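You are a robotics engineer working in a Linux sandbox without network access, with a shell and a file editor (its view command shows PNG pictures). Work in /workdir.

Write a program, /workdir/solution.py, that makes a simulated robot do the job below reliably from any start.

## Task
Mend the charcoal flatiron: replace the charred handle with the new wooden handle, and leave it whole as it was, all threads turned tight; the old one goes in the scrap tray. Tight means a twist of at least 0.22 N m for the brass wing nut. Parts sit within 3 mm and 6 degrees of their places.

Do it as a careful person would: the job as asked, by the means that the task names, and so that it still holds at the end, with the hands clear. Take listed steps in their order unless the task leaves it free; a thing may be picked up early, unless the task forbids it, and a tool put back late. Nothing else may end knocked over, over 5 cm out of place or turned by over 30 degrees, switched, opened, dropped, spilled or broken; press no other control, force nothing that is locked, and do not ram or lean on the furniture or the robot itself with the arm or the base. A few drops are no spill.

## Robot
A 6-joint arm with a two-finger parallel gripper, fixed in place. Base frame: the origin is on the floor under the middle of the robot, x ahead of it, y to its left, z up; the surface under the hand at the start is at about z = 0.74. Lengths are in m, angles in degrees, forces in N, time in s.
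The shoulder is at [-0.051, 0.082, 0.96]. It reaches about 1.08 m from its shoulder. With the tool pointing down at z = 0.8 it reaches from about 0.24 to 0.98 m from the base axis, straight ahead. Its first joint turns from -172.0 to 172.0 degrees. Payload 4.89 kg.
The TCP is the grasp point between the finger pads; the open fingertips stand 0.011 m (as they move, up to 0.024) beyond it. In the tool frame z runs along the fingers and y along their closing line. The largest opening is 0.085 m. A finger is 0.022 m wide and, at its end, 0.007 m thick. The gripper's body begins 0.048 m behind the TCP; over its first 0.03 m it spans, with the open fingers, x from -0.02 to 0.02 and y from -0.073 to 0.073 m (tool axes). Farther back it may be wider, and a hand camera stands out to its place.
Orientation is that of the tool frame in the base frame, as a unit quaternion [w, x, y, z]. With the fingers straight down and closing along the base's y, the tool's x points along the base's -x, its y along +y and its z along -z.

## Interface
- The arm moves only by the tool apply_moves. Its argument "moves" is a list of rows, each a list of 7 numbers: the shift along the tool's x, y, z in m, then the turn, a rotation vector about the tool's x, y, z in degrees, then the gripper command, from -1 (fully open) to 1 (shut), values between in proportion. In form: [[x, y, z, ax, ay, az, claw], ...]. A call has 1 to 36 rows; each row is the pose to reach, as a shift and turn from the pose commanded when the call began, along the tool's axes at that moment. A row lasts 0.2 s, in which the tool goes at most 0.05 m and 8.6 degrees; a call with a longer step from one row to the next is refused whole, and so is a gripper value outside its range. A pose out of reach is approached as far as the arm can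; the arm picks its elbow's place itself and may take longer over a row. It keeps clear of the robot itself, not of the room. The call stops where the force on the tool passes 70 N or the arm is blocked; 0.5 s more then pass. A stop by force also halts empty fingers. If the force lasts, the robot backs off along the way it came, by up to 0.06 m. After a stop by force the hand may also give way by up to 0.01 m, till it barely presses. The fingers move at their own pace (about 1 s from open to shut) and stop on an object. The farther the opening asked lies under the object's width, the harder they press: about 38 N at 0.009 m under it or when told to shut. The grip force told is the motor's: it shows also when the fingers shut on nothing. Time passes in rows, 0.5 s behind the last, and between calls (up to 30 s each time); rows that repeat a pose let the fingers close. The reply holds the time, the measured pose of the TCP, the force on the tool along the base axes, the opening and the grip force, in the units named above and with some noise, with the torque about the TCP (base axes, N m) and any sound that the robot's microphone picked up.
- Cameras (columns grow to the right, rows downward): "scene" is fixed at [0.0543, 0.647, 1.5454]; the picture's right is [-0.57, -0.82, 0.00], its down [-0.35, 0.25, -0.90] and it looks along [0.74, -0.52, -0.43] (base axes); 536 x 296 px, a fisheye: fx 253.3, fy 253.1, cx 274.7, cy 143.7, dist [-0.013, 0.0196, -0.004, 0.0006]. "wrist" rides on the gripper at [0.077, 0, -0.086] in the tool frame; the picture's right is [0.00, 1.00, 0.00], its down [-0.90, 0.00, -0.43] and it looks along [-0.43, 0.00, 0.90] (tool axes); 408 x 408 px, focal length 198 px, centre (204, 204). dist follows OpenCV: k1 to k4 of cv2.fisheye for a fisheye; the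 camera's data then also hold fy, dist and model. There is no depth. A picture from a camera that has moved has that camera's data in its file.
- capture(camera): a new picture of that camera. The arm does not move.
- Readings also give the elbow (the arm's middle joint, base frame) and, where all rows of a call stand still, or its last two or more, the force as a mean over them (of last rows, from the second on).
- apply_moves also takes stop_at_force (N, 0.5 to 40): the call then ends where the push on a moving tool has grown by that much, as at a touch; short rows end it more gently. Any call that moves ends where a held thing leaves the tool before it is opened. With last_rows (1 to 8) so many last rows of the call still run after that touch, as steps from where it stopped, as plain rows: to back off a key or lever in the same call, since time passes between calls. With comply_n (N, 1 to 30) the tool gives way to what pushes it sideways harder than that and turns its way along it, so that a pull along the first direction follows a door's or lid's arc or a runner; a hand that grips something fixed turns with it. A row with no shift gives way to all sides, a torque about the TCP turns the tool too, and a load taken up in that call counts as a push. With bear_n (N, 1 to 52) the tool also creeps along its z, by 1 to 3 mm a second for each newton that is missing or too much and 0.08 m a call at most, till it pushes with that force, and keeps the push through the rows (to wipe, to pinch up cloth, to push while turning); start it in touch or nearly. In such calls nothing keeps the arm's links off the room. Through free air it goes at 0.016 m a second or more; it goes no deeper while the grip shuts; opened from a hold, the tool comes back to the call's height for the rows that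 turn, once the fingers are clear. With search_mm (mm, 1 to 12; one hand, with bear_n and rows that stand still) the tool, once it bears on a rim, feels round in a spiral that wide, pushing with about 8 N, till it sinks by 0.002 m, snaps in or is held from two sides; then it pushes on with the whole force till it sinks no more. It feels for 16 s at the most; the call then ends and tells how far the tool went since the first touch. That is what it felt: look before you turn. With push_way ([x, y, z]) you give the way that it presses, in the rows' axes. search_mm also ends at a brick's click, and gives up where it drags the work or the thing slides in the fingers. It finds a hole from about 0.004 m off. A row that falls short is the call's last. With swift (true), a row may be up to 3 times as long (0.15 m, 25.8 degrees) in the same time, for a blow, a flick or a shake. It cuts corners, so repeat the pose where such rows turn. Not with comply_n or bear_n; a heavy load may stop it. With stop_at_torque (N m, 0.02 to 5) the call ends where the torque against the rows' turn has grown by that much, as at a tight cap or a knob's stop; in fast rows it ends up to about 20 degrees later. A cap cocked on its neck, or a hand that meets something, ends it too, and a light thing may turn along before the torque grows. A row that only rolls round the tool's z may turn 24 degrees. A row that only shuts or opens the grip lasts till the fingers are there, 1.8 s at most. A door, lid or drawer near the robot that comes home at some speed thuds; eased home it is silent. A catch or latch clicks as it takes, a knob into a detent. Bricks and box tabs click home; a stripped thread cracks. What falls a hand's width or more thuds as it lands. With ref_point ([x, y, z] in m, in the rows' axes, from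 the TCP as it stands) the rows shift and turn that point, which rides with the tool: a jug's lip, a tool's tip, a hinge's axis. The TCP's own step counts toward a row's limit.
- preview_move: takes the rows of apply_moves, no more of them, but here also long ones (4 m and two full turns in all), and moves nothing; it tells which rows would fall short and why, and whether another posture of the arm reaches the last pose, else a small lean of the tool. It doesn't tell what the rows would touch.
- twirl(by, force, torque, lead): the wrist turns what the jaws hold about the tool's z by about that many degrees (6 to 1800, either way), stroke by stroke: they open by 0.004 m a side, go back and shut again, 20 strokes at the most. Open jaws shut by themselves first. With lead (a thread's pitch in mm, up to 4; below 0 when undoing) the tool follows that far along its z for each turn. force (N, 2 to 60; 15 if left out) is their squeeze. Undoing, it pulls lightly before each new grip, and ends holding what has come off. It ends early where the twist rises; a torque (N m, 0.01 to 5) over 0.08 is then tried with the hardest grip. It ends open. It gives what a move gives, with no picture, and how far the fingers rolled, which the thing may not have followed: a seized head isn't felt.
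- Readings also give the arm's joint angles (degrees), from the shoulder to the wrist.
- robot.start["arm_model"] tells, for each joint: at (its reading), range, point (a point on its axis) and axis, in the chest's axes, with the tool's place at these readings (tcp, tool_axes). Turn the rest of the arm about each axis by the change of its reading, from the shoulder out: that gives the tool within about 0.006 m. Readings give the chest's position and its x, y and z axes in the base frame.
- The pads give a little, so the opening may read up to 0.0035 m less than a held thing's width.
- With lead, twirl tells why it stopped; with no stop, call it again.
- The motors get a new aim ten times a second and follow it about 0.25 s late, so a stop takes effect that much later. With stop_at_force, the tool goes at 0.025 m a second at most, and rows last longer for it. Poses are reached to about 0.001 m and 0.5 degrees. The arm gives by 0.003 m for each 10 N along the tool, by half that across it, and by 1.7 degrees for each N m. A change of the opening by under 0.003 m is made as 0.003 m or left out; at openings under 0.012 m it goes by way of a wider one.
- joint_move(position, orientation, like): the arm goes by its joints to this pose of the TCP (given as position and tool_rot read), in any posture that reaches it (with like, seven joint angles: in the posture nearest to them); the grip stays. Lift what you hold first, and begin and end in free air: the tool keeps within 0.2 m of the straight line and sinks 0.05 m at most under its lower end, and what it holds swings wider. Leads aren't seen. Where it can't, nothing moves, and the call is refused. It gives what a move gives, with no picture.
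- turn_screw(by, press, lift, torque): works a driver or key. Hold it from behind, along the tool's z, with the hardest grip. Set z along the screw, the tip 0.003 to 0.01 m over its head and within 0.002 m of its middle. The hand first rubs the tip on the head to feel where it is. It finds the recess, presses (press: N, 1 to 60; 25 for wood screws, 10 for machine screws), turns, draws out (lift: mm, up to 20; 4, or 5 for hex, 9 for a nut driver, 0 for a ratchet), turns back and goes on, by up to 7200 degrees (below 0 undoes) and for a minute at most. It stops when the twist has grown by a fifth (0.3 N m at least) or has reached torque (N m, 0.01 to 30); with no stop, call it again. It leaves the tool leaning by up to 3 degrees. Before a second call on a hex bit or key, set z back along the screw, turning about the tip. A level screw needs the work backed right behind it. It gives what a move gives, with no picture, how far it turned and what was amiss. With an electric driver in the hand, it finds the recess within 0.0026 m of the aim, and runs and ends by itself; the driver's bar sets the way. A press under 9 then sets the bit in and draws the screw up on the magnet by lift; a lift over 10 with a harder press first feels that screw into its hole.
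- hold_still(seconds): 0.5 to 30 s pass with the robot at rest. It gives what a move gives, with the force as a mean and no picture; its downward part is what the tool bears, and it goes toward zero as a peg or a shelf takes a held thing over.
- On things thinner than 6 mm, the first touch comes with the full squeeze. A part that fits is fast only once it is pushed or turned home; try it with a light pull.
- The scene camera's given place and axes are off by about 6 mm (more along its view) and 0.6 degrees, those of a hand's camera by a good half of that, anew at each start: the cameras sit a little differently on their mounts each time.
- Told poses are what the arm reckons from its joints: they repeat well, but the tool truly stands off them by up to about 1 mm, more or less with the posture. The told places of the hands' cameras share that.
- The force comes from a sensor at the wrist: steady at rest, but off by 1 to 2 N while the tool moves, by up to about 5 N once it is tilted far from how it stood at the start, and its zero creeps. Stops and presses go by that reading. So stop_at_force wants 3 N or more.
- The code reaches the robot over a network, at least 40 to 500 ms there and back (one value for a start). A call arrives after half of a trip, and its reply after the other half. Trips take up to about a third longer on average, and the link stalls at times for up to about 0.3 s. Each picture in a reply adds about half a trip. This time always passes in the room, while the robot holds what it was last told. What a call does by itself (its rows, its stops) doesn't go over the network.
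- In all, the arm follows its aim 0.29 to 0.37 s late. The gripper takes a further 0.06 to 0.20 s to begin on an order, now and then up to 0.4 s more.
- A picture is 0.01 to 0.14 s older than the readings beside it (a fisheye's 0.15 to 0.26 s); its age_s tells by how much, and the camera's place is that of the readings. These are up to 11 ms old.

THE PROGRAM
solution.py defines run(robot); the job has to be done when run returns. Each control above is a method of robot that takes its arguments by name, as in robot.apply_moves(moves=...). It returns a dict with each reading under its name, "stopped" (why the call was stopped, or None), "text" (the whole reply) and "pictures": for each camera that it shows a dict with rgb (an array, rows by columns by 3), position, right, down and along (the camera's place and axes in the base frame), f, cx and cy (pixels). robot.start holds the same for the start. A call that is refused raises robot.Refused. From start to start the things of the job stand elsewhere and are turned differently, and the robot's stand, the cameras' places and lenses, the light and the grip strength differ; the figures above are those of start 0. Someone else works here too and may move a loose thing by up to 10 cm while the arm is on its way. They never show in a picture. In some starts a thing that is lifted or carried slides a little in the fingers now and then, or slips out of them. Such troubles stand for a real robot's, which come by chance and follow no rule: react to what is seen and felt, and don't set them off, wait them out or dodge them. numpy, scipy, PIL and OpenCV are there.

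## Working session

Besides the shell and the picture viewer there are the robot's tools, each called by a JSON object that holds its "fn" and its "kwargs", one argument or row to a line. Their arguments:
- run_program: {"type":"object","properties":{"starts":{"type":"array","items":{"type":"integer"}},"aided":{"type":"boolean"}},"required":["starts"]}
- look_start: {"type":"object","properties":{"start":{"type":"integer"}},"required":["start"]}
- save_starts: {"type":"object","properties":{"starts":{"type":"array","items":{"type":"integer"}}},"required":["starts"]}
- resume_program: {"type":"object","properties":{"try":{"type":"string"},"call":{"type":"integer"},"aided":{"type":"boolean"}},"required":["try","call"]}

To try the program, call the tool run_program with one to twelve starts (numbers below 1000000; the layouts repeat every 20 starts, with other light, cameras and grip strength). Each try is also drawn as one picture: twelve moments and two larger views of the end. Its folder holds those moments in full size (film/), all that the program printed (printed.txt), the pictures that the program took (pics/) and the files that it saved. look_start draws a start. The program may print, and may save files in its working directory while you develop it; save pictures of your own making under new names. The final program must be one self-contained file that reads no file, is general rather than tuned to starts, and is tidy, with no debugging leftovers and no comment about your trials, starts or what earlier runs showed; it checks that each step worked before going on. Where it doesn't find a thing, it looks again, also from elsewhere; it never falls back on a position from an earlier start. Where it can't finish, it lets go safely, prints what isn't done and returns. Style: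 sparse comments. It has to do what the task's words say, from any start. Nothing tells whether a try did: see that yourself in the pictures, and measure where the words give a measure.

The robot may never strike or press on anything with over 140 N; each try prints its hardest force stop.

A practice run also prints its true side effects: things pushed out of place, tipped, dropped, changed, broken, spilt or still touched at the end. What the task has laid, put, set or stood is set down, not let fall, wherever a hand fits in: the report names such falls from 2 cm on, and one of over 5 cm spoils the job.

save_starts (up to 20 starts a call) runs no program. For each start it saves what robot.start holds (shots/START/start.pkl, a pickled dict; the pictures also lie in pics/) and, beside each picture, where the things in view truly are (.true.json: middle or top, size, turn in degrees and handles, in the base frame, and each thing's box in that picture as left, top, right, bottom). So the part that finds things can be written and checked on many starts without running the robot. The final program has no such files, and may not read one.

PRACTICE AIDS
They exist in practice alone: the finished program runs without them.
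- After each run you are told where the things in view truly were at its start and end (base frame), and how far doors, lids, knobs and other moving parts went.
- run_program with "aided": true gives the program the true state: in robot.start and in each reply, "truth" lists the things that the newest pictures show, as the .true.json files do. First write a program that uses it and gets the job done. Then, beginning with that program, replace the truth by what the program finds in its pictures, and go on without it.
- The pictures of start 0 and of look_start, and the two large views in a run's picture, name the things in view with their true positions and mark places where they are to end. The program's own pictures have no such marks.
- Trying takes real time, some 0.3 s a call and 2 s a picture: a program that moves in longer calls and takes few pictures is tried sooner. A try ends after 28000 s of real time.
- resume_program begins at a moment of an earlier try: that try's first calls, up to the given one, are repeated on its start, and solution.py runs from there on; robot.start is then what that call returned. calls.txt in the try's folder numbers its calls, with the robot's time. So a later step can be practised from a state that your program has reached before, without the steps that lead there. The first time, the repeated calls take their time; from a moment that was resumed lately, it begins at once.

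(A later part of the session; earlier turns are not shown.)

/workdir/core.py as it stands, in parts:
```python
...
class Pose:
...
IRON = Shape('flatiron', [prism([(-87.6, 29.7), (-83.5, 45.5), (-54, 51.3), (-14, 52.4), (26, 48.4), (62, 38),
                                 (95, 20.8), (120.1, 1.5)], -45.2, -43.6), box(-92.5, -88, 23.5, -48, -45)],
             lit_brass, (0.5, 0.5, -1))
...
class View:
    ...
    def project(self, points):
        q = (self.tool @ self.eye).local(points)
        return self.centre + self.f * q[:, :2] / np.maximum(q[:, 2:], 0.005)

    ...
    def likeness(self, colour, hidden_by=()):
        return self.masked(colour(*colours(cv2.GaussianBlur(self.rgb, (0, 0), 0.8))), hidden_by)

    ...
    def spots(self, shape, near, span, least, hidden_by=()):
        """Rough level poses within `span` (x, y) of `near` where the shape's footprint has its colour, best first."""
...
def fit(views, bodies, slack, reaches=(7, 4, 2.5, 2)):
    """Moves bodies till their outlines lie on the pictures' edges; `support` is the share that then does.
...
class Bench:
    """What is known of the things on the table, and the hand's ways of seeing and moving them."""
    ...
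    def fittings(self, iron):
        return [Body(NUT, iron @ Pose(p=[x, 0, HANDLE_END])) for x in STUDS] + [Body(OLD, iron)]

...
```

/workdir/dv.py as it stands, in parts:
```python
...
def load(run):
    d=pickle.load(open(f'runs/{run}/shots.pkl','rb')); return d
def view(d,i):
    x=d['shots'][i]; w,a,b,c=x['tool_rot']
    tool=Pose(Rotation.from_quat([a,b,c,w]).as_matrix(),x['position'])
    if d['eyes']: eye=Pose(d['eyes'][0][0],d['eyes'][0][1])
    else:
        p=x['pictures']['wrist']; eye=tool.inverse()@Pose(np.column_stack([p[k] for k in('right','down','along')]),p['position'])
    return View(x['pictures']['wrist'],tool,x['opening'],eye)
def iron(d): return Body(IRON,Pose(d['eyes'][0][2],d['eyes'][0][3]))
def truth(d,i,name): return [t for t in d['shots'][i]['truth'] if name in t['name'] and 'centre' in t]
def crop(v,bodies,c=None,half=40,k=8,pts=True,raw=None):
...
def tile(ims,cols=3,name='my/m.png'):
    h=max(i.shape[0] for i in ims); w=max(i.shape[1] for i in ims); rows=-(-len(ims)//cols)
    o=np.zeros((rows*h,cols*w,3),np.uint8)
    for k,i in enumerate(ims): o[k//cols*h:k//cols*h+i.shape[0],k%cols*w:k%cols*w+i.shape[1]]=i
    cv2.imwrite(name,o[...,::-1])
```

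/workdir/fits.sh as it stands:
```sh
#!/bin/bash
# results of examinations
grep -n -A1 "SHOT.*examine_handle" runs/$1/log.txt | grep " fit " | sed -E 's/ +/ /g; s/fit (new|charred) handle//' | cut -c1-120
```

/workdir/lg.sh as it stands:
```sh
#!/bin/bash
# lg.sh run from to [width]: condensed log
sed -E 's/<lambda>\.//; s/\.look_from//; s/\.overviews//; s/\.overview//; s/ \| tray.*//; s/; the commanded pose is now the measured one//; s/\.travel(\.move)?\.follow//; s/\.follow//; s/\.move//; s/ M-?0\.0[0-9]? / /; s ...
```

```bash
cd /workdir && L=$(grep -n "DROP" runs/015_start7/log.txt | tail -1 | cut -d: -f1); sed -n "$L,$((L+14))p" runs/015_start7/log.txt | cut -c1-200; cat > t6.py <<'E'
from dv import *
d=load('015_start7')
n=len(d['shots']); print(n,[ (i,d['shots'][i]['tag']) for i in range(n-4,n)])
ims=[]
for i in (n-2,n-1):
    v=view(d,i); ims.append(np.clip(v.rgb,0,255).astype(np.uint8))
    print([ (t['name'],t['centre'],t['yaw'],t['tilt']) for t in d['shots'][i]['truth'] if 'centre' in t])
print(iron(d).p, iron(d).yaw)
tile([cv2.resize(i,None,fx=2,fy=2) for i in ims],2)
E
python3 t6.py
```

```text
==== DROP [146.   3.  95.]
#207 t420 find_handle.overviews.survey.overview.look_from.travel.follow p[ 476.6  674.9 1040.4] y90.0 l0.1 j-41 F[-0.2  0.3  0.4] M0.0 o84.7 g0
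#209 SHOT 41 find_handle.overviews.survey.overview.look_from.look
#211 SHOT 42 find_handle.overviews.survey.find_iron.look
#212 t425 find_handle.overviews.survey.find_iron.look_from.travel.follow p[ 360.5  633.8 1039.9] y64.5 l0.1 j-11 F[0.4 0.1 0.3] M-0.01 o84.7 g0
#214 SHOT 43 find_handle.overviews.survey.find_iron.look_from.look
#215 t428 find_handle.overviews.survey.find_iron.look_from.travel.follow p[ 304.7  639.  1039.8] y69.1 l0.0 j-11 F[ 0.5 -0.6  0.4] M0.0 o84.7 g0
#217 SHOT 44 find_handle.overviews.survey.find_iron.look_from.look
!!!! MISHAP survey the flatiron was not in its place
      iron flatiron p[477.5 705.  872. ] y179.9 t0.0 s0.95  TRUE d[0.7 0.1 3.2] y0.0 t0 | tray scrap tray p[707.4 700.7 752. ] y-179.9 t0.0 s0.00
#218 t431 withdraw.jaws p[ 305.1  638.7 1039.9] y69.0 l0.0 j-11 F[ 0.5 -0.2  0.5] M0.0 o84.7 g0
#219 t433 find_handle.overviews.survey.overview.look_from.travel.follow p[ 478.   674.6 1039. ] y89.8 l0.2 j-41 F[-0.1  0.1  0.4] M0.01 o84.7 g0
#221 SHOT 45 find_handle.overviews.survey.overview.look_from.look
#223 SHOT 46 find_handle.overviews.survey.find_iron.look
#224 t438 find_handle.overviews.survey.find_iron.look_from.travel.follow p[ 359.6  633.1 1039.9] y64.5 l0.1 j-11 F[ 0.6 -0.3  0.1] M-0.02 o84.7 g0
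81 [(77, 'find_handle.overviews.survey.overview.look_from.look'), (78, 'find_handle.overviews.survey.find_iron.look'), (79, 'find_handle.overviews.survey.find_iron.look_from.look'), (80, 'find_handle.overviews.survey.find_iron.look_from.look')]
[('new wooden handle', [0.372, 0.789, 0.766], -157.0, 90), ('brass wing nut', [0.408, 0.705, 0.897], 0.0, 0), ('charred handle', [0.476, 0.705, 0.882], 0.0, 0), ('charcoal flatiron', [0.463, 0.705, 0.823], 0.0, 0), ('teal work board', [0.47, 0.695, 0.746], 0.0, 0)]
[('new wooden handle', [0.372, 0.789, 0.766], -157.0, 90), ('brass wing nut', [0.408, 0.705, 0.897], 0.0, 0), ('brass wing nut', [0.544, 0.705, 0.897], 0.0, 0), ('charred handle', [0.476, 0.705, 0.882], 0.0, 0), ('charcoal flatiron', [0.463, 0.705, 0.823], 0.0, 0), ('teal work board', [0.47, 0.695, 0.746], 0.0, 0)]
[0.47643897 0.70501655 0.872     ] -179.85274930341532
```

View /workdir/my/m.png

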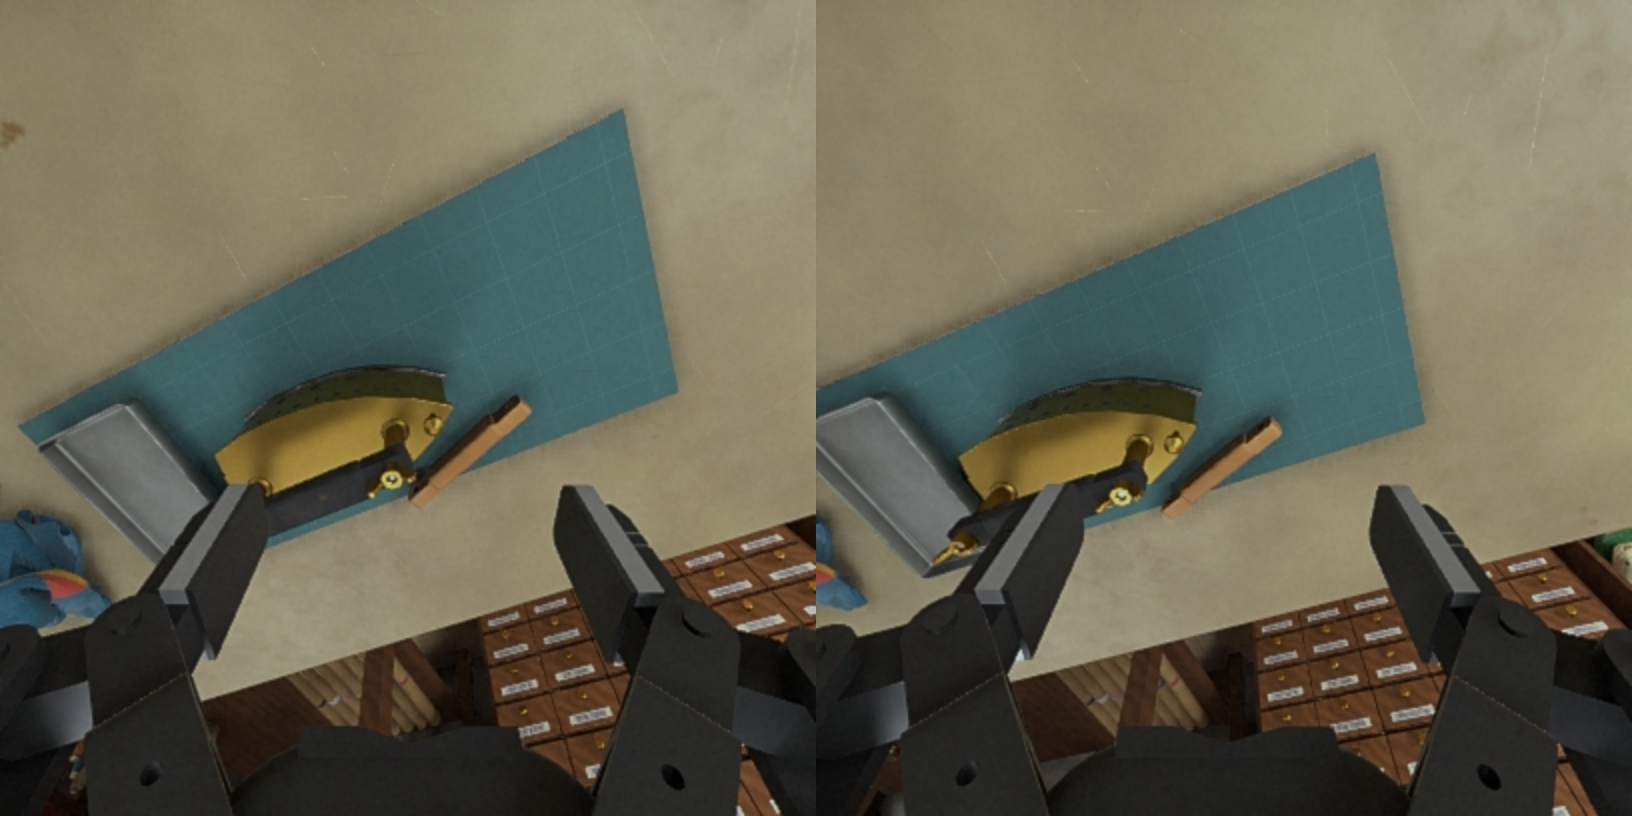

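```bash
cd /workdir && cat > t6.py <<'E'
from dv import *
d=load('015_start7')
v=view(d,77); I=iron(d)
B=Bench.__new__(Bench)
for s in v.spots(IRON,Pose(p=I.p),(.2,.2),0.2):
    print(s.p,s.yaw)
    fit([v], B.fittings(s) + [s], {s: (10, 10, 0, 0, 0, 8)}, (10, 6, 4))
    fit([v], B.fittings(s) + [s], {s: (3, 3, 0, 0, 0, 2)}, (4, 2)); print(s.p,s.yaw,s.support)
tile([crop(v,[s],half=80,k=5),crop(v,[I],half=80,k=5,raw=v.likeness(lit_brass)*255)],2)
E
python3 t6.py
```

```text
[0.4563296  0.69690719 0.872     ] -10.000000000000002
[0.46713589 0.70595734 0.872     ] -17.435185823971867 0.35507246376811596
```

View /workdir/my/m.png

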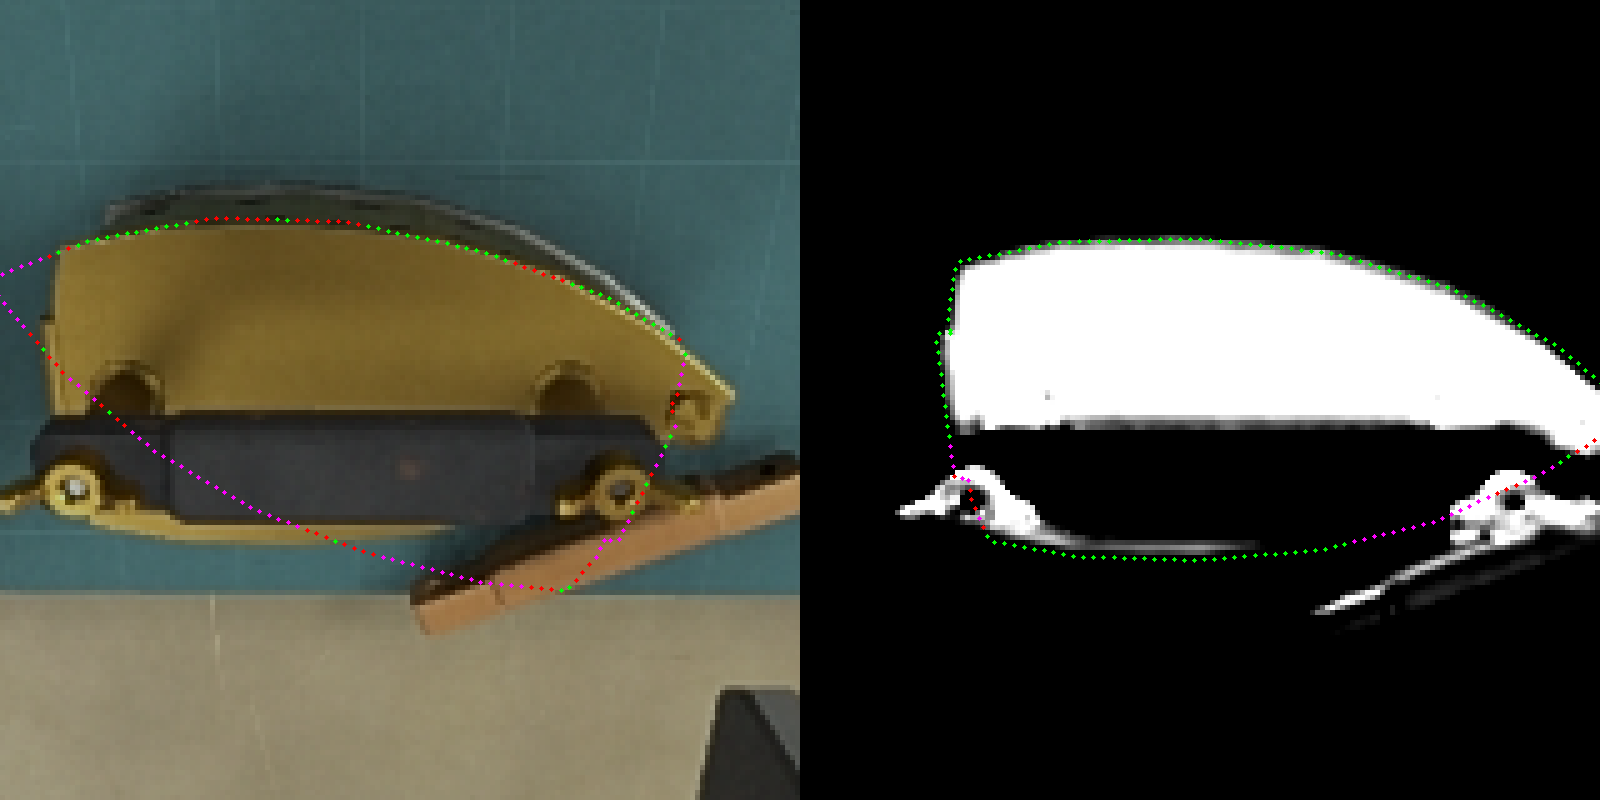

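```bash
cd /workdir && grep -n "MISHAP\|====\|left the tool" runs/015_start10/log.txt | cut -c1-170; ./fits.sh 015_start10
```

```text
43:==== GOT HANDLE 0.028
47:==== DROP [206. -32.  95.]
90:==== GOT HANDLE 0.028
93:==== DROP [127. -61.  95.]
142:#131 t265 stand_on_end.put_aside.set_down.travel.follow p[177.6 462.5 885.5] y-55.0 l5.2 j117 F[ 0.7 -1.4 -0.1] M0.0 o0.0 g12 stopped in row 15: the held thing left t
213:#192 t390 stand_on_end.put_aside.set_down.travel.follow p[163.3 635.2 873.1] y-150.5 l24.4 j-137 F[-0.4 -2.  -0.3] M0.13 o0.0 g36 stopped in row 10: the held thing le
235:==== GOT HANDLE 0.028
238:==== DROP [169.  22.  95.]
35-  p[156.5 701.6 751.1] y-54.8 t1.7 s0.89 TRUE d[ 0.2 0.4 -0.6] y-55.0 t0
60-  p[219.6 684.4 751.2] y-69.3 t0.8 s0.97 TRUE d[ 0.4 0.3 -0.5] y110.0 t0
80-  p[156.5 685.6 751.2] y-66.8 t1.1 s0.94 TRUE d[ 0.3 0.6 -0.5] y113.0 t0
110-  p[344.3 702. 771.6] y-148.7 t177.9 s0.94 TRUE d[ 0.5 -0.3 -0.7] y-149.0 t180
131-  p[207.4 596.3 771.8] y-136.6 t179.2 s0.97 TRUE d[ 0.5 0.2 -0.5] y-137.0 t180
156-  p[178.4 466.2 762.9] y-53.2 t175.1 s0.69 TRUE d[ 0.2 0.1 -1.3] y127.0 t176
200-  p[179.8 677.6 771.6] y-119.8 t175.3 s0.95 TRUE d[ 0.1 -0. -0.7] y-120.0 t180
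227-  p[187.3 610.4 751.1] y-162.5 t1.5 s0.94 TRUE d[ 0.3 0.6 -0.6] y17.0 t0
255-  p[276.3 647.4 773.3] y-30.7 t148.3 s0.83 TRUE d[ 0.1 1. -1.4] y-31.0 t147
274-  p[276.4 647.3 773.3] y-30.8 t147.5 s0.81 TRUE d[ 0.3 1.1 -1.4] y-31.0 t147
293-  p[276.4 647. 773.5] y-30.7 t147.1 s0.81 TRUE d[ 0.2 0.8 -1.2] y-31.0 t147
312-  p[276.5 647. 773.8] y-30.7 t146.2 s0.82 TRUE d[ 0.4 0.9 -0.8] y-31.0 t147
332-  p[276.4 647.3 773.3] y-30.7 t148.3 s0.83 TRUE d[ 0.2 0.9 -1.4] y-31.0 t147
351-  p[276.4 647.3 773.3] y-30.8 t147.7 s0.81 TRUE d[ 0.2 1. -1.4] y-31.0 t147
```

```bash
cd /workdir && L=$(grep -n "DROP" runs/015_start6/log.txt | tail -1 | cut -d: -f1); ./lg.sh 015_start6 $L $((L+125)) 165 "fit|take|lift|put_aside|set_down|held|jaws" | grep -v SHOT | head -70
```

```text
123:#117 t263 take_nut.find_nut p[615.9 174.9 1039.7] y-0.2 l0.3 j4 F[0.6 0.2 0.6] o85.1 g0
125:#120 t267 take_nut.find_nut p[755. 226.2 1040.1] y-0.2 l0.4 j8 F[-0.3 0.6 -0.3] o85.1 g0
130: fit wing nut p[691.3 292.8 751.7] y90.5 t0.0 s0.31 TRUE d[4.3 -3.2 2.6] y52.0 t118
131: fit wing nut p[694.1 289.4 759.8] y-128.5 t98.9 s0.52 TRUE d[0.3 -1.2 0.4] y52.0 t118
132:#127 t277 free_nut.take p[761.1 330.4 876.1] y25.7 l0.3 j-10 F[-0.3 0.5 -0.1] o85.1 g0
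133:#128 t280 free_nut.take p[738.5 302.1 931.7] y91.1 l13.2 j-82 F[0.2 0.3 0.7] o56.3 g0
134:#129 t283 free_nut.take p[719. 277.1 905.7] y150.3 l25.1 j-146 F[1.4 0. 0.8] o56.3 g0
135:#130 t285 free_nut.take p[718.9 276.9 825.5] y150.1 l24.9 j-146 F[0.9 0.4 1.6] o56.3 g0
136:#131 t288 free_nut.take p[700.6 286.6 780. ] y150.1 l24.9 j-145 F[1.1 -0.2 1.4] o56.3 g0
137:#132 t290 take.jaws p[701.7 285.7 782.7] y150.2 l25.0 j-145 F[1.8 -1.4 4.7] o16.0 g37
138:#133 t292 take.lift p[702.8 286.4 788. ] y150.2 l25.0 j-145 F[1.5 -0.5 8. ] o0.0 g27 stopped in row 3: force
139:#134 t294 withdraw.jaws p[703.1 286.4 788. ] y150.1 l24.9 j-145 F[0.8 0.2 1.2] o47.3 g0
151:#144 t316 take_nut.find_nut p[615.4 175.3 1037.6] y0.0 l0.2 j4 F[-0.2 0.9 0.1] o85.1 g0
153:#147 t320 take_nut.find_nut p[755.6 226.7 1037.8] y-0.0 l0.4 j8 F[-0.5 0.1 0.9] o85.1 g0
158: fit wing nut p[689. 293.9 751.7] y38.9 t0.0 s0.28 TRUE d[4. -3.1 2.6] y62.0 t121
159: fit wing nut p[693.5 292.4 759.7] y-118.7 t99.0 s0.46 TRUE d[0.8 -0.4 0.3] y62.0 t121
160:#154 t330 free_nut.take p[759.2 331.6 874.6] y25.7 l0.2 j-10 F[0.4 0.3 0.2] o85.1 g0
161:#155 t334 free_nut.take p[737.5 303.9 931. ] y91.2 l13.2 j-82 F[0.2 0.3 0. ] o56.3 g0
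162:#156 t336 free_nut.take p[717.6 279. 905. ] y150.0 l24.9 j-146 F[0.8 0.7 0.9] o56.3 g0
163:#157 t338 free_nut.take p[717.5 278.8 823.8] y149.9 l25.0 j-146 F[1.1 0. 2.1] o56.3 g0
164:#158 t341 free_nut.take p[698.8 289.5 779.8] y150.0 l24.9 j-145 F[0.9 0.1 0.9] o56.3 g0
165:#159 t343 take.jaws p[700.5 288.5 782.9] y150.0 l24.8 j-145 F[2.2 -1. 4.8] o16.0 g36
166:#160 t345 take.lift p[701.6 288.7 789.2] y150.0 l24.8 j-145 F[1.5 -0.8 12.1] o0.0 g27 stopped in row 3: force
167:#161 t347 withdraw.jaws p[701.8 288.8 788.7] y150.0 l24.9 j-145 F[0.8 -0. 1.2] o47.6 g0
179:#171 t368 take_nut.find_nut p[614.6 175.4 1036.6] y0.2 l0.0 j4 F[0.8 0.9 0.1] o85.1 g0
181:#174 t373 take_nut.find_nut p[755.3 225.6 1036.7] y0.2 l0.2 j7 F[-0.6 0.1 0.3] o85.1 g0
186: fit wing nut p[689.9 295.5 751.7] y158.3 t0.0 s0.26 TRUE d[4.9 -2.5 2.6] y63.0 t121
187: fit wing nut p[693.4 293.3 759.5] y-117.7 t98.7 s0.41 TRUE d[0.7 -0.5 0.2] y63.0 t121
188:#181 t382 free_nut.take p[760.4 332. 874.8] y25.3 l0.3 j-10 F[0.5 0. -0.3] o85.1 g0
189:#182 t386 free_nut.take p[737.4 304.3 930.1] y91.0 l13.6 j-81 F[0. 0.2 0.9] o56.3 g0
190:#183 t389 free_nut.take p[717.2 279.5 904.1] y150.0 l25.1 j-146 F[0.9 0.5 0.9] o56.3 g0
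191:#184 t390 free_nut.take p[717.4 279.5 824.5] y150.0 l25.3 j-146 F[0.8 0.8 1.2] o56.3 g0
192:#185 t394 free_nut.take p[699.3 290.1 779. ] y149.8 l25.1 j-145 F[0.3 0.5 1.5] o56.3 g0
193:#186 t396 take.jaws p[701.5 289. 782.8] y150.0 l25.1 j-145 F[2.6 -1.2 5.5] o16.0 g37
194:#187 t397 take.lift p[698.9 290. 791.7] y149.9 l25.2 j-145 F[1. 0.2 1.9] o0.0 g30 stopped in row 3: the held thing left the tool
195:#188 t399 withdraw.jaws p[698.9 290. 791.8] y149.9 l25.2 j-145 F[0.8 0.2 0.7] o46.8 g0
207:#198 t421 take_nut.find_nut p[614.7 176.2 1039.7] y-0.1 l0.1 j4 F[-0.4 1.3 0.4] o85.1 g0
209:#201 t426 take_nut.find_nut p[754.6 225.7 1039.6] y-0.1 l0.2 j8 F[-0.2 -0.2 0.7] o85.1 g0
213: fit wing nut p[689.7 295.5 751.7] y72.7 t0.0 s0.26 TRUE d[1.7 -3.5 1.6] y65.0 t97
214: fit wing nut p[696.4 295.2 759.8] y-113.2 t99.0 s0.60 TRUE d[0.4 -0.3 -0.6] y65.0 t97
215:#207 t437 free_nut.take p[737.1 307.6 931.6] y91.1 l13.3 j-81 F[-0.2 0.6 -0.5] o56.3 g0
216:#208 t440 free_nut.take p[714.1 284.2 925.1] y150.0 l25.2 j-145 F[1. 0.7 1.4] o56.3 g0
217:#209 t442 free_nut.take p[713.7 284. 825.2] y149.9 l25.2 j-145 F[0.6 0.4 1.9] o56.3 g0
218:#210 t445 free_nut.take p[695. 294.8 779.7] y150.2 l24.9 j-144 F[0.2 0.2 1.6] o56.3 g0
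219:#211 t447 take.jaws p[696.2 294.9 783.3] y150.4 l24.9 j-144 F[1. 0.4 6.3] o17.9 g37
220:#212 t449 take.lift p[695.4 294.4 809.9] y150.2 l24.9 j-144 F[0.8 0.2 0.6] o17.9 g37
221:#213 t452 put_aside.set_down p[695.1 294.7 970.2] y150.2 l24.9 j-144 F[0.6 0.5 0.8] o17.9 g37
222:#214 t455 put_aside.set_down p[486.6 174.7 929.8] y150.2 l25.0 j-154 F[0.9 0.8 1.4] o17.9 g37
223:#215 t458 put_aside.set_down p[560.8 174.2 817.3] y150.2 l25.0 j-154 F[0.2 0.5 0.8] o17.9 g37
224:#216 t459 put_aside.set_down p[560.6 174.1 813.4] y150.2 l25.0 j-154 F[0.4 0.3 1.6] o17.9 g37
225:#217 t463 take_nut.set_down.touch p[561.1 174.1 783.3] y150.4 l25.0 j-154 F[0. -0.3 4.6] o17.9 g37
226:#218 t464 take_nut.set_down.touch p[561.1 174.1 783.1] y150.2 l25.0 j-154 F[0.7 0.5 1.3] o17.9 g37 stopped in row 2: force
227:#219 t466 take_nut.free_nut.touch.bear p[561.3 174.1 783. ] y150.4 l25.0 j-154 F[0.4 0.5 4.1] o17.9 g37
228:#220 t467 take_nut.set_down.let_go p[561.3 174.1 783. ] y150.4 l25.0 j-154 F[0.5 0.7 4.3] o17.9 g37
229:#221 t469 take_nut.free_nut.let_go.jaws p[561. 173.9 782.3] y150.4 l25.0 j-154 F[0.5 0.5 1.9] o47.3 g0
230:#222 t470 take_nut.set_down.let_go p[582.5 160.9 836.4] y150.2 l25.0 j-155 F[0.1 0.7 0.6] o47.3 g0
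```

```bash
cd /workdir && ./lg.sh 015_start6 231 300 165 "fit|SHOT.*(examine|take.look)|jaws" | head -30; cat > t6.py <<'E'
from dv import *
d=load('015_start6')
idx=[i for i,s in enumerate(d['shots']) if 'examine_nut' in s['tag'] or s['tag'].endswith('take.look')]
print([(i,d['shots'][i]['tag'][-22:]) for i in idx])
ims=[]
for i in idx[:12]:
    v=view(d,i); T=[t for t in truth(d,i,'nut') if t['centre'][2]<0.85]
    if not T: continue
    ims.append(crop(v,[],c=v.project(np.array([T[0]['centre']]))[0],half=30,k=6)); print(i,T[0]['centre'],T[0]['yaw'],T[0]['tilt'])
tile(ims,4)
E
python3 t6.py
```

```text
241:#232 SHOT 41 take_nut.find_nut.examine_nut.look_at.look
242: fit wing nut p[542.1 177.7 751.7] y75.5 t0.0 s0.29 TRUE d[3.1 -4.3 1.6] y33.0 t97
243: fit wing nut p[543.3 173.6 759.6] y-147.5 t97.3 s0.63 TRUE d[-0.3 -0.9 -0.5] y33.0 t97
245:#235 SHOT 42 take_nut.take.look
246: fit wing nut p[543.3 175. 759.1] y-152.4 t96.7 s0.53 TRUE d[0.3 0.8 -0.9] y33.0 t97
249:#238 t503 take.jaws p[537.7 187.3 779.6] y-63.4 l11.2 j74 F[-2.2 1.4 6.9] o24.4 g7
250:#239 t506 withdraw.jaws p[537.4 187.6 781.1] y-63.5 l11.2 j75 F[0.3 0.1 0.2] o46.8 g0
261:#249 SHOT 45 take_nut.find_nut.examine_nut.look_at.look
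262: fit wing nut p[539.1 177.2 751.7] y81.6 t0.0 s0.30 TRUE d[4.1 -3.8 1.6] y38.0 t97
263: fit wing nut p[540.2 173.8 759.7] y-142.3 t97.8 s0.69 TRUE d[-0. -0.1 -0.5] y38.0 t97
265:#252 SHOT 46 take_nut.take.look
266: fit wing nut p[540.2 174.6 759.5] y-144.3 t97.7 s0.40 TRUE d[0.1 0.8 -0.7] y38.0 t97
267:#253 t532 withdraw.jaws p[526.7 192.6 826.3] y-53.1 l12.1 j65 F[0.2 -0.2 0.2] o47.3 g0
278:#263 SHOT 49 take_nut.find_nut.examine_nut.look_at.look
279: fit wing nut p[534. 177.4 751.7] y3.7 t0.0 s0.28 TRUE d[-1. -3.6 1.6] y38.0 t97
280: fit wing nut p[540.3 173.7 759.9] y-143.5 t98.9 s0.67 TRUE d[0.2 -0.2 -0.5] y38.0 t97
282:#266 SHOT 50 take_nut.take.look
283: fit wing nut p[539.8 174.1 759.7] y-143.7 t98.8 s0.48 TRUE d[-0.3 0.2 -0.7] y38.0 t97
284:#267 t558 withdraw.jaws p[526.6 192.6 827. ] y-54.1 l12.0 j66 F[0.1 0.5 0.2] o47.3 g0
295:#277 SHOT 53 take_nut.find_nut.examine_nut.look_at.look
296: fit wing nut p[539.2 177.4 751.7] y82.9 t0.0 s0.28 TRUE d[4.2 -3.6 1.6] y38.0 t97
297: fit wing nut p[540.3 173.7 759.7] y-142.6 t97.8 s0.63 TRUE d[0.1 -0.2 -0.5] y38.0 t97
299:#280 SHOT 54 take_nut.take.look
300: fit wing nut p[540.1 174. 759.6] y-141.8 t97.8 s0.44 TRUE d[-0.2 -0. -0.6] y38.0 t97
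[(13, 'amine_nut.look_at.look'), (16, 'amine_nut.look_at.look'), (17, 'take_nut.take.look'), (23, 'amine_nut.look_at.look'), (28, 'amine_nut.look_at.look'), (33, 'amine_nut.look_at.look'), (38, 'amine_nut.look_at.look'), (41, 'amine_nut.look_at.look'), (42, 'take_nut.take.look'), (45, 'amine_nut.look_at.look'), (46, 'take_nut.take.look'), (49, 'amine_nut.look_at.look'), (50, 'take_nut.take.look'), (53, 'amine_nut.look_at.look'), (54, 'take_nut.take.look'), (57, 'amine_nut.look_at.look'), (58, 'take_nut.take.look'), (61, 'amine_nut.look_at.look'), (62, 'take_nut.take.look')]
13 [0.606, 0.195, 0.761] 120.0 0
16 [0.606, 0.195, 0.761] 120.0 0
17 [0.606, 0.195, 0.761] 120.0 0
23 [0.687, 0.296, 0.758] 52.0 118
28 [0.685, 0.297, 0.758] 62.0 121
33 [0.685, 0.298, 0.758] 63.0 121
38 [0.688, 0.299, 0.759] 65.0 97
41 [0.539, 0.182, 0.759] 33.0 97
42 [0.539, 0.182, 0.759] 33.0 97
45 [0.535, 0.181, 0.759] 38.0 97
46 [0.535, 0.181, 0.759] 38.0 97
49 [0.535, 0.181, 0.759] 38.0 97
```

View /workdir/my/m.png

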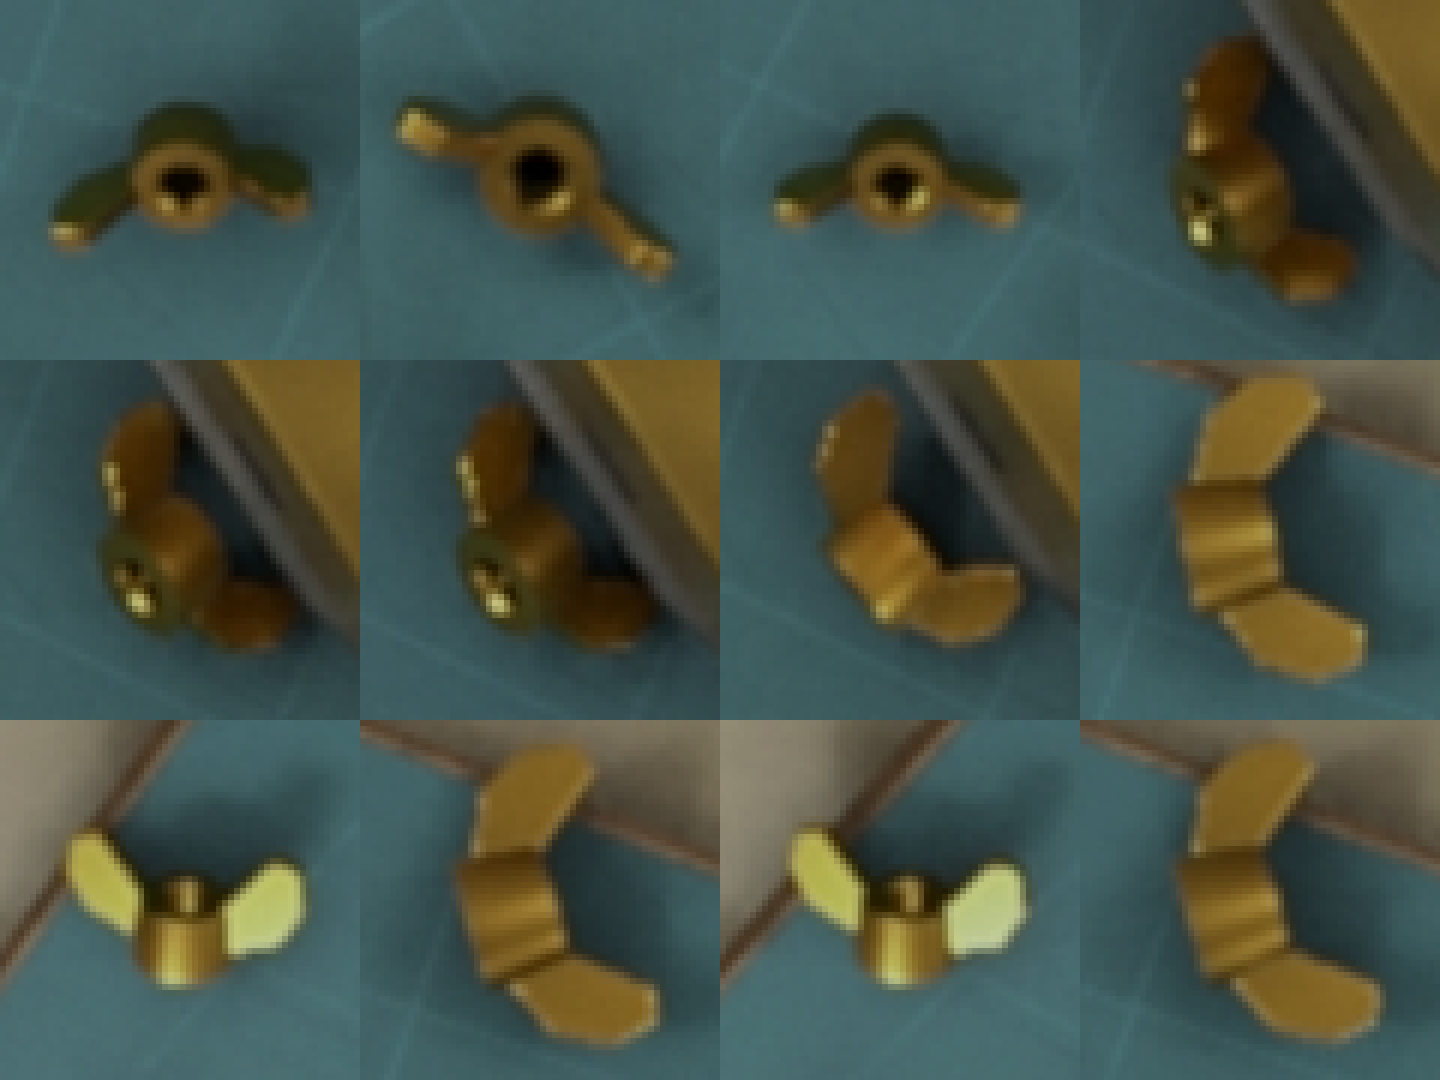

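```bash
cd /workdir && sed -n 244,250p runs/015_start6/log.txt | cut -c1-220; for s in 2 17; do echo == $s; L=$(grep -n "DROP" runs/015_start$s/log.txt | head -1 | cut -d: -f1); ./lg.sh 015_start$s $L 999 150 "fit w|take\.jaws|take p.*force|lift|DROP|GOT|let_go.jaws|left|held " | grep -v SHOT; done
```

```text
#233 t494 take_nut.take.travel.follow p[530.9 193.7 826.2] y-58.4 l12.1 j71 F[ 0.3  0.3 -0.2] M0.0 o47.3 g0
#235 SHOT 42 take_nut.take.look
      fit wing nut p[543.3 175.  759.1] y-152.4 t96.7 s0.53  TRUE d[ 0.3  0.8 -0.9] y33.0 t97
#236 t497 take_nut.take.move.follow p[533.2 194.6 821.1] y-63.4 l11.4 j75 F[0.4 0.3 0.8] M0.0 o47.3 g0
#237 t500 take_nut.take.move.follow p[537.6 186.5 776.6] y-63.4 l11.4 j74 F[0.2 0.7 0.8] M0.01 o47.3 g0
#238 t503 take_nut.take.jaws p[537.7 187.3 779.6] y-63.4 l11.2 j74 F[-2.2  1.4  6.9] M-0.04 o24.4 g7
#239 t506 withdraw.jaws p[537.4 187.6 781.1] y-63.5 l11.2 j75 F[0.3 0.1 0.2] M0.0 o46.8 g0
== 2
131:==== DROP [53. 38. 95.]
143: fit wing nut p[324. 557. 751.7] y145.2 t0.0 s0.36 TRUE d[5. 0. 1.6] y71.0 t97
144: fit wing nut p[327.3 553.5 759.8] y-114.4 t98.9 s0.61 TRUE d[0.3 0.1 -0.5] y71.0 t97
148:#133 t288 take.jaws p[321.5 556.6 778.3] y60.2 l0.1 j-8 F[0.3 -0.7 0. ] o16.4 g36
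149:#134 t290 take.lift p[320.9 556.3 807.7] y60.2 l0.1 j-8 F[-0.6 0.3 -1.1] o16.4 g37
156:#141 t303 take_nut.free_nut.let_go.jaws p[226.4 545.7 777.4] y60.2 l0.2 j-1 F[-0.4 -0.2 0.4] o47.6 g0
168: fit wing nut p[228.4 545.3 751.7] y96.5 t0.0 s0.38 TRUE d[4.4 -1.7 1.6] y61.0 t97
169: fit wing nut p[231.9 541.5 759.6] y-122.9 t98.7 s0.64 TRUE d[0.5 -0.8 -0.8] y61.0 t97
172: fit wing nut p[231.5 541.9 759.4] y-127.3 t98.8 s0.66 TRUE d[0.5 0.2 -0.9] y61.0 t97
175:#157 t332 take.jaws p[220.9 549.6 777.8] y-36.9 l12.3 j102 F[-0.4 -0.5 1.3] o34.7 g36
176:#158 t334 take.lift p[220.6 549.4 807. ] y-36.9 l12.2 j102 F[-1. -0.4 -0.3] o34.7 g36
194: fit wing nut p[200.3 538.6 751.7] y136.1 t0.0 s0.79 TRUE d[0.3 -0.4 -0.4] y-43.0 t0
195: fit wing nut p[198.4 532.5 759.7] y155.7 t99.0 s0.32 TRUE d[2. 1.5 -2.7] y-43.0 t0
199: fit wing nut p[200.1 539.8 751.6] y137.2 t0.0 s0.77 TRUE d[0.1 0.8 -0.5] y-43.0 t0
202:#181 t383 take.jaws p[199.9 539.9 780.2] y-132.8 l0.1 j-166 F[-0.6 -0. 0.6] o35.7 g30
203:#182 t386 take.lift p[199.8 539.7 809.9] y-132.8 l0.0 j-166 F[-0.3 -0.3 -0.5] o35.7 g30
205: fit wing nut p[200.3 540.5 781.7] y136.5 t0.9 s0.89 TRUE d[1.2 0.3 -0.4] y-43.0 t0
206: held [0.8 -0. 28.2] [127.6 -126.1 -1. ]
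207:==== GOT NUT 0.0357
212:==== DROP [54. -64. 95.]
223: fit wing nut p[319.1 793. 739.7] y143.4 t0.0 s0.26 TRUE d[0.1 6. 1.6] y2.0 t97
224: fit wing nut p[318. 795.6 747.2] y4.4 t98.2 s0.54 TRUE d[-0.4 -0.2 -1.1] y2.0 t97
227:#200 t424 take.jaws p[320.5 789.7 771.1] y-89.9 l0.6 j152 F[1.7 0.2 5.8] o14.7 g37
228:#201 t426 take.lift p[318.7 788.4 795.8] y-89.9 l0.1 j152 F[-0.5 -0.3 -0.6] o14.7 g37
233:#206 t438 take_nut.set_down.touch p[204. 546.5 802.2] y-89.9 l0.5 j152 F[-0.8 -0.1 0.1] o0.0 g20 stopped in row 5: the held thing left the tool
248: fit wing nut p[206.5 567.1 751.7] y69.1 t0.0 s0.46 TRUE d[2.5 3.1 -0.4] y67.0 t180
249: fit wing nut p[198.7 568. 759.6] y70.5 t99.0 s0.27 TRUE d[3. 1.1 -2.8] y67.0 t180
252:#222 t475 take.jaws p[206.5 567.3 778.1] y0.0 l0.2 j62 F[-0.9 0.1 0.3] o14.3 g36
253:#223 t477 take.lift p[206.3 566.9 807.5] y0.0 l0.2 j62 F[-1. -0.1 -0.5] o14.3 g37
260:#230 t490 take_nut.free_nut.let_go.jaws p[202.1 545.7 777. ] y0.0 l0.2 j62 F[-0.6 -0.3 0.3] o47.6 g0
272: fit wing nut p[201.6 548.9 751.7] y9.1 t0.0 s0.33 TRUE d[1.6 3.9 -0.4] y23.0 t180
273: fit wing nut p[198.4 544. 759.1] y147.3 t99.0 s0.28 TRUE d[3.1 6.3 -3.2] y23.0 t180
276:#243 t518 take.jaws p[201.6 548.6 778.2] y0.0 l0.1 j62 F[-0.8 -0.6 0.5] o14.3 g37
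277:#244 t520 take.lift p[201.5 548.6 807.6] y0.0 l0.1 j62 F[-0.8 -0.9 -1.3] o14.3 g37
283:#250 t531 take_nut.free_nut.let_go.jaws p[201.5 544.9 777.1] y0.0 l0.1 j62 F[-0.8 -0.2 0. ] o47.6 g0
295: fit wing nut p[201.2 546.5 751.7] y32.5 t0.0 s0.34 TRUE d[1.2 2.5 -0.4] y23.0 t180
296: fit wing nut p[198.6 542.6 759.2] y147.8 t98.9 s0.31 TRUE d[3.2 6. -3.2] y23.0 t180
299:#263 t558 take.jaws p[201.6 546.3 777.3] y-0.3 l0.1 j62 F[-1. -0.4 -0.1] o14.3 g36
300:#264 t560 take.lift p[201.6 546.4 807.9] y-0.3 l0.2 j62 F[-1.1 0.2 -0.9] o14.3 g36
306:#270 t571 take_nut.free_nut.let_go.jaws p[202.5 545. 776.2] y-0.3 l0.1 j62 F[-0.9 -0.4 0.1] o47.6 g0
318: fit wing nut p[201. 546.2 751.7] y11.5 t0.0 s0.28 TRUE d[1. 2.2 -0.4] y22.0 t180
319: fit wing nut p[204. 540.4 759.4] y-165.2 t99.0 s0.26 TRUE d[1.7 4.9 -3. ] y22.0 t180
322:#283 t598 take.jaws p[201. 546.1 777.4] y0.0 l0.2 j62 F[-0.7 -0.2 -0.2] o14.3 g37
323:#284 t600 take.lift p[201. 546. 808.3] y0.0 l0.3 j62 F[-0.8 -0.9 -0.7] o14.3 g36
329:#290 t612 take_nut.free_nut.let_go.jaws p[201.3 545.3 776.4] y0.0 l0.2 j62 F[-0.7 -0.3 0. ] o47.3 g0
341: fit wing nut p[201. 547.8 751.7] y36.3 t0.0 s0.38 TRUE d[1. 3.8 -0.4] y22.0 t180
342: fit wing nut p[200.3 542.7 759.1] y164.8 t99.0 s0.33 TRUE d[2.6 7.2 -3.3] y22.0 t180
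345:#303 t639 take.jaws p[201.4 547.4 777.6] y0.2 l0.3 j62 F[-0.8 -0.2 -0.4] o14.3 g37
346:#304 t641 take.lift p[201.5 547.5 807.7] y0.2 l0.3 j62 F[-0.4 -0.6 -0.8] o14.3 g37
352:#310 t652 take_nut.free_nut.let_go.jaws p[201. 544.8 780.8] y0.2 l0.2 j62 F[-0.6 -0.4 0.4] o47.6 g0
== 17
106:==== DROP [138. 70. 95.]
119: fit wing nut p[128.2 652.6 751.7] y97.0 t0.0 s0.37 TRUE d[4.2 -2.4 1.6] y-124.0 t97
120: fit wing nut p[131.5 649.5 759.7] y-124.1 t99.0 s0.56 TRUE d[0.2 -0.6 -0.7] y-124.0 t97
124:#114 t264 take.jaws p[125.5 652.8 782.4] y15.1 l0.3 j58 F[-0.8 -2.2 7.4] o13.0 g34
125:#115 t266 take.lift p[126.4 653.1 808.1] y14.9 l0.1 j58 F[0. 0.2 -0.5] o13.0 g35
133:#123 t282 take_nut.free_nut.let_go.jaws p[149.5 595.1 781.5] y-45.3 l0.3 j114 F[0.5 0.1 1. ] o47.2 g0
147: fit wing nut p[150.3 597. 751.7] y5.9 t0.0 s0.37 TRUE d[0.3 -3. 1.6] y144.0 t97
148: fit wing nut p[144.3 593.2 759.8] y139.3 t98.4 s0.50 TRUE d[-0. -0.2 -0.5] y144.0 t97
153:#140 t316 take.jaws p[148.2 598.6 777.5] y0.1 l0.3 j69 F[-0.1 -0.2 0.8] o16.9 g34
154:#141 t318 take.lift p[149. 598.9 807.8] y0.1 l0.3 j69 F[0.1 0.2 -1.1] o16.9 g35
160:#147 t332 take_nut.free_nut.let_go.jaws p[148.9 595.6 776.5] y-60.0 l0.3 j129 F[0.3 -0. 1.1] o47.5 g0
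174: fit wing nut p[151.7 592.1 751.7] y119.3 t0.0 s0.36 TRUE d[-1.3 -2.9 1.6] y127.0 t97
175: fit wing nut p[144.1 591.1 759.9] y118.6 t98.7 s0.53 TRUE d[-1.2 0.3 -0.5] y127.0 t97
179:#163 t364 take.jaws p[150. 594.7 778.1] y-0.0 l0.3 j69 F[0.7 -0. 1. ] o16.6 g35
180:#164 t366 take.lift p[149.6 594.2 807.5] y-0.0 l0.3 j69 F[0.2 -0.1 -0.8] o16.6 g35
188:#172 t383 take_nut.free_nut.let_go.jaws p[151.4 595.6 777.9] y-60.2 l0.3 j129 F[0.5 0.1 0.3] o47.2 g0
202: fit wing nut p[148.8 601.2 751.7] y104.2 t0.0 s0.40 TRUE d[-2.2 -0.8 1.6] y104.0 t97
203: fit wing nut p[143. 598.9 759.8] y102.9 t97.8 s0.63 TRUE d[0.5 -1. -0.4] y104.0 t97
208: fit wing nut p[144. 598.8 759. ] y107.8 t97.3 s0.73 TRUE d[1.3 -0.4 -1.2] y104.0 t97
211:#192 t421 take.jaws p[156.3 605.1 781.1] y-161.4 l11.3 j-134 F[0.4 2.3 9. ] o24.8 g7
226: fit wing nut p[148.8 600. 751.7] y56.2 t0.0 s0.34 TRUE d[-3.2 0. 1.6] y95.0 t97
227: fit wing nut p[144.2 598.6 759.8] y96.9 t99.1 s0.60 TRUE d[0.8 -0.3 -0.6] y95.0 t97
232:#210 t457 take.jaws p[150.9 598.1 783.9] y-0.2 l0.5 j69 F[-0.6 -5.3 10.8] o15.1 g35
233:#211 t460 take.lift p[151.2 599.7 807.3] y-0.1 l0.2 j69 F[-0.2 0.3 -0.3] o14.8 g35
241:#219 t476 take_nut.free_nut.let_go.jaws p[148.8 594.7 783.7] y-60.1 l0.6 j129 F[0. 0.6 0.4] o46.8 g0
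255: fit wing nut p[143. 609.4 751.7] y85.5 t0.0 s0.57 TRUE d[0. -0.6 -0.4] y86.0 t0
256: fit wing nut p[146.4 604.8 759.3] y-132.3 t98.9 s0.37 TRUE d[-3.1 0.7 -3.1] y86.0 t0
261:#236 t508 take.jaws p[143.2 609.6 777.8] y14.9 l0.2 j55 F[0.1 -0.1 1.5] o34.9 g35
262:#237 t510 take.lift p[143.4 609.4 807.3] y14.9 l0.2 j55 F[0.5 0.2 0.2] o34.9 g35
270:#245 t526 take_nut.free_nut.let_go.jaws p[150.8 595.9 777.9] y-45.3 l0.1 j114 F[0.6 0.2 0.5] o47.2 g0
284: fit wing nut p[150.8 595.5 751.7] y26.1 t0.0 s0.70 TRUE d[0.8 -0.5 -0.4] y26.0 t0
285: fit wing nut p[153.5 590. 759.6] y-150.2 t98.9 s0.34 TRUE d[-0.9 1.6 -2.8] y26.0 t0
289: fit wing nut p[151.1 595.3 751.6] y26.4 t0.0 s0.77 TRUE d[1.1 -0.7 -0.6] y26.0 t0
292:#264 t560 take.jaws p[151.4 595.6 780.2] y116.5 l0.2 j-48 F[0.5 0.5 0.1] o35.6 g29
293:#265 t562 take.lift p[151.1 595.3 809.9] y116.5 l0.2 j-48 F[0. 0.8 0.1] o35.6 g29
295: fit wing nut p[151.5 594.6 781.8] y25.8 t0.7 s0.91 TRUE d[1.4 -1.3 -0.3] y26.0 t0
296: held [0.8 -0. 28. ] [127.6 -126.1 -0.9]
297:==== GOT NUT 0.0356
300:==== DROP [101. -21. 95.]
311: fit wing nut p[91.8 847.3 739.7] y126.1 t0.0 s0.37 TRUE d[-1.2 -2.7 2.6] y148.0 t121
312: fit wing nut p[88.3 842.3 747.5] y145.2 t98.5 s0.49 TRUE d[0.3 -0.5 0.2] y148.0 t121
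315:#281 t595 take.jaws p[92.2 848.5 765.7] y75.0 l0.1 j4 F[1. -0. 0.2] o34.9 g35
316:#282 t598 take.lift p[92.4 848.1 796. ] y75.0 l0.1 j4 F[-0.2 0.3 -0.7] o34.9 g35
323:#289 t611 take_nut.free_nut.let_go.jaws p[102.4 795.6 776.9] y44.9 l0.3 j32 F[0.3 0.2 0.8] o47.5 g0
337: fit wing nut p[100.6 796.6 751.7] y137.0 t0.0 s0.36 TRUE d[-2.4 -1.4 2.6] y118.0 t121
338: fit wing nut p[94.7 793.5 759.7] y118.8 t99.0 s0.48 TRUE d[-0.6 -0.4 0.3] y118.0 t121
341:#304 t641 take.jaws p[101.3 796.7 782.2] y-0.3 l0.3 j78 F[1.5 -2.6 7. ] o16.9 g35
342:#305 t643 take.lift p[101.2 796.6 807.6] y-0.3 l0.2 j78 F[0.1 0.9 -1. ] o16.9 g35
348:#311 t656 take_nut.free_nut.let_go.jaws p[102.5 794.3 781.6] y-30.5 l0.3 j108 F[-0.2 0.4 1.6] o47.5 g0
```

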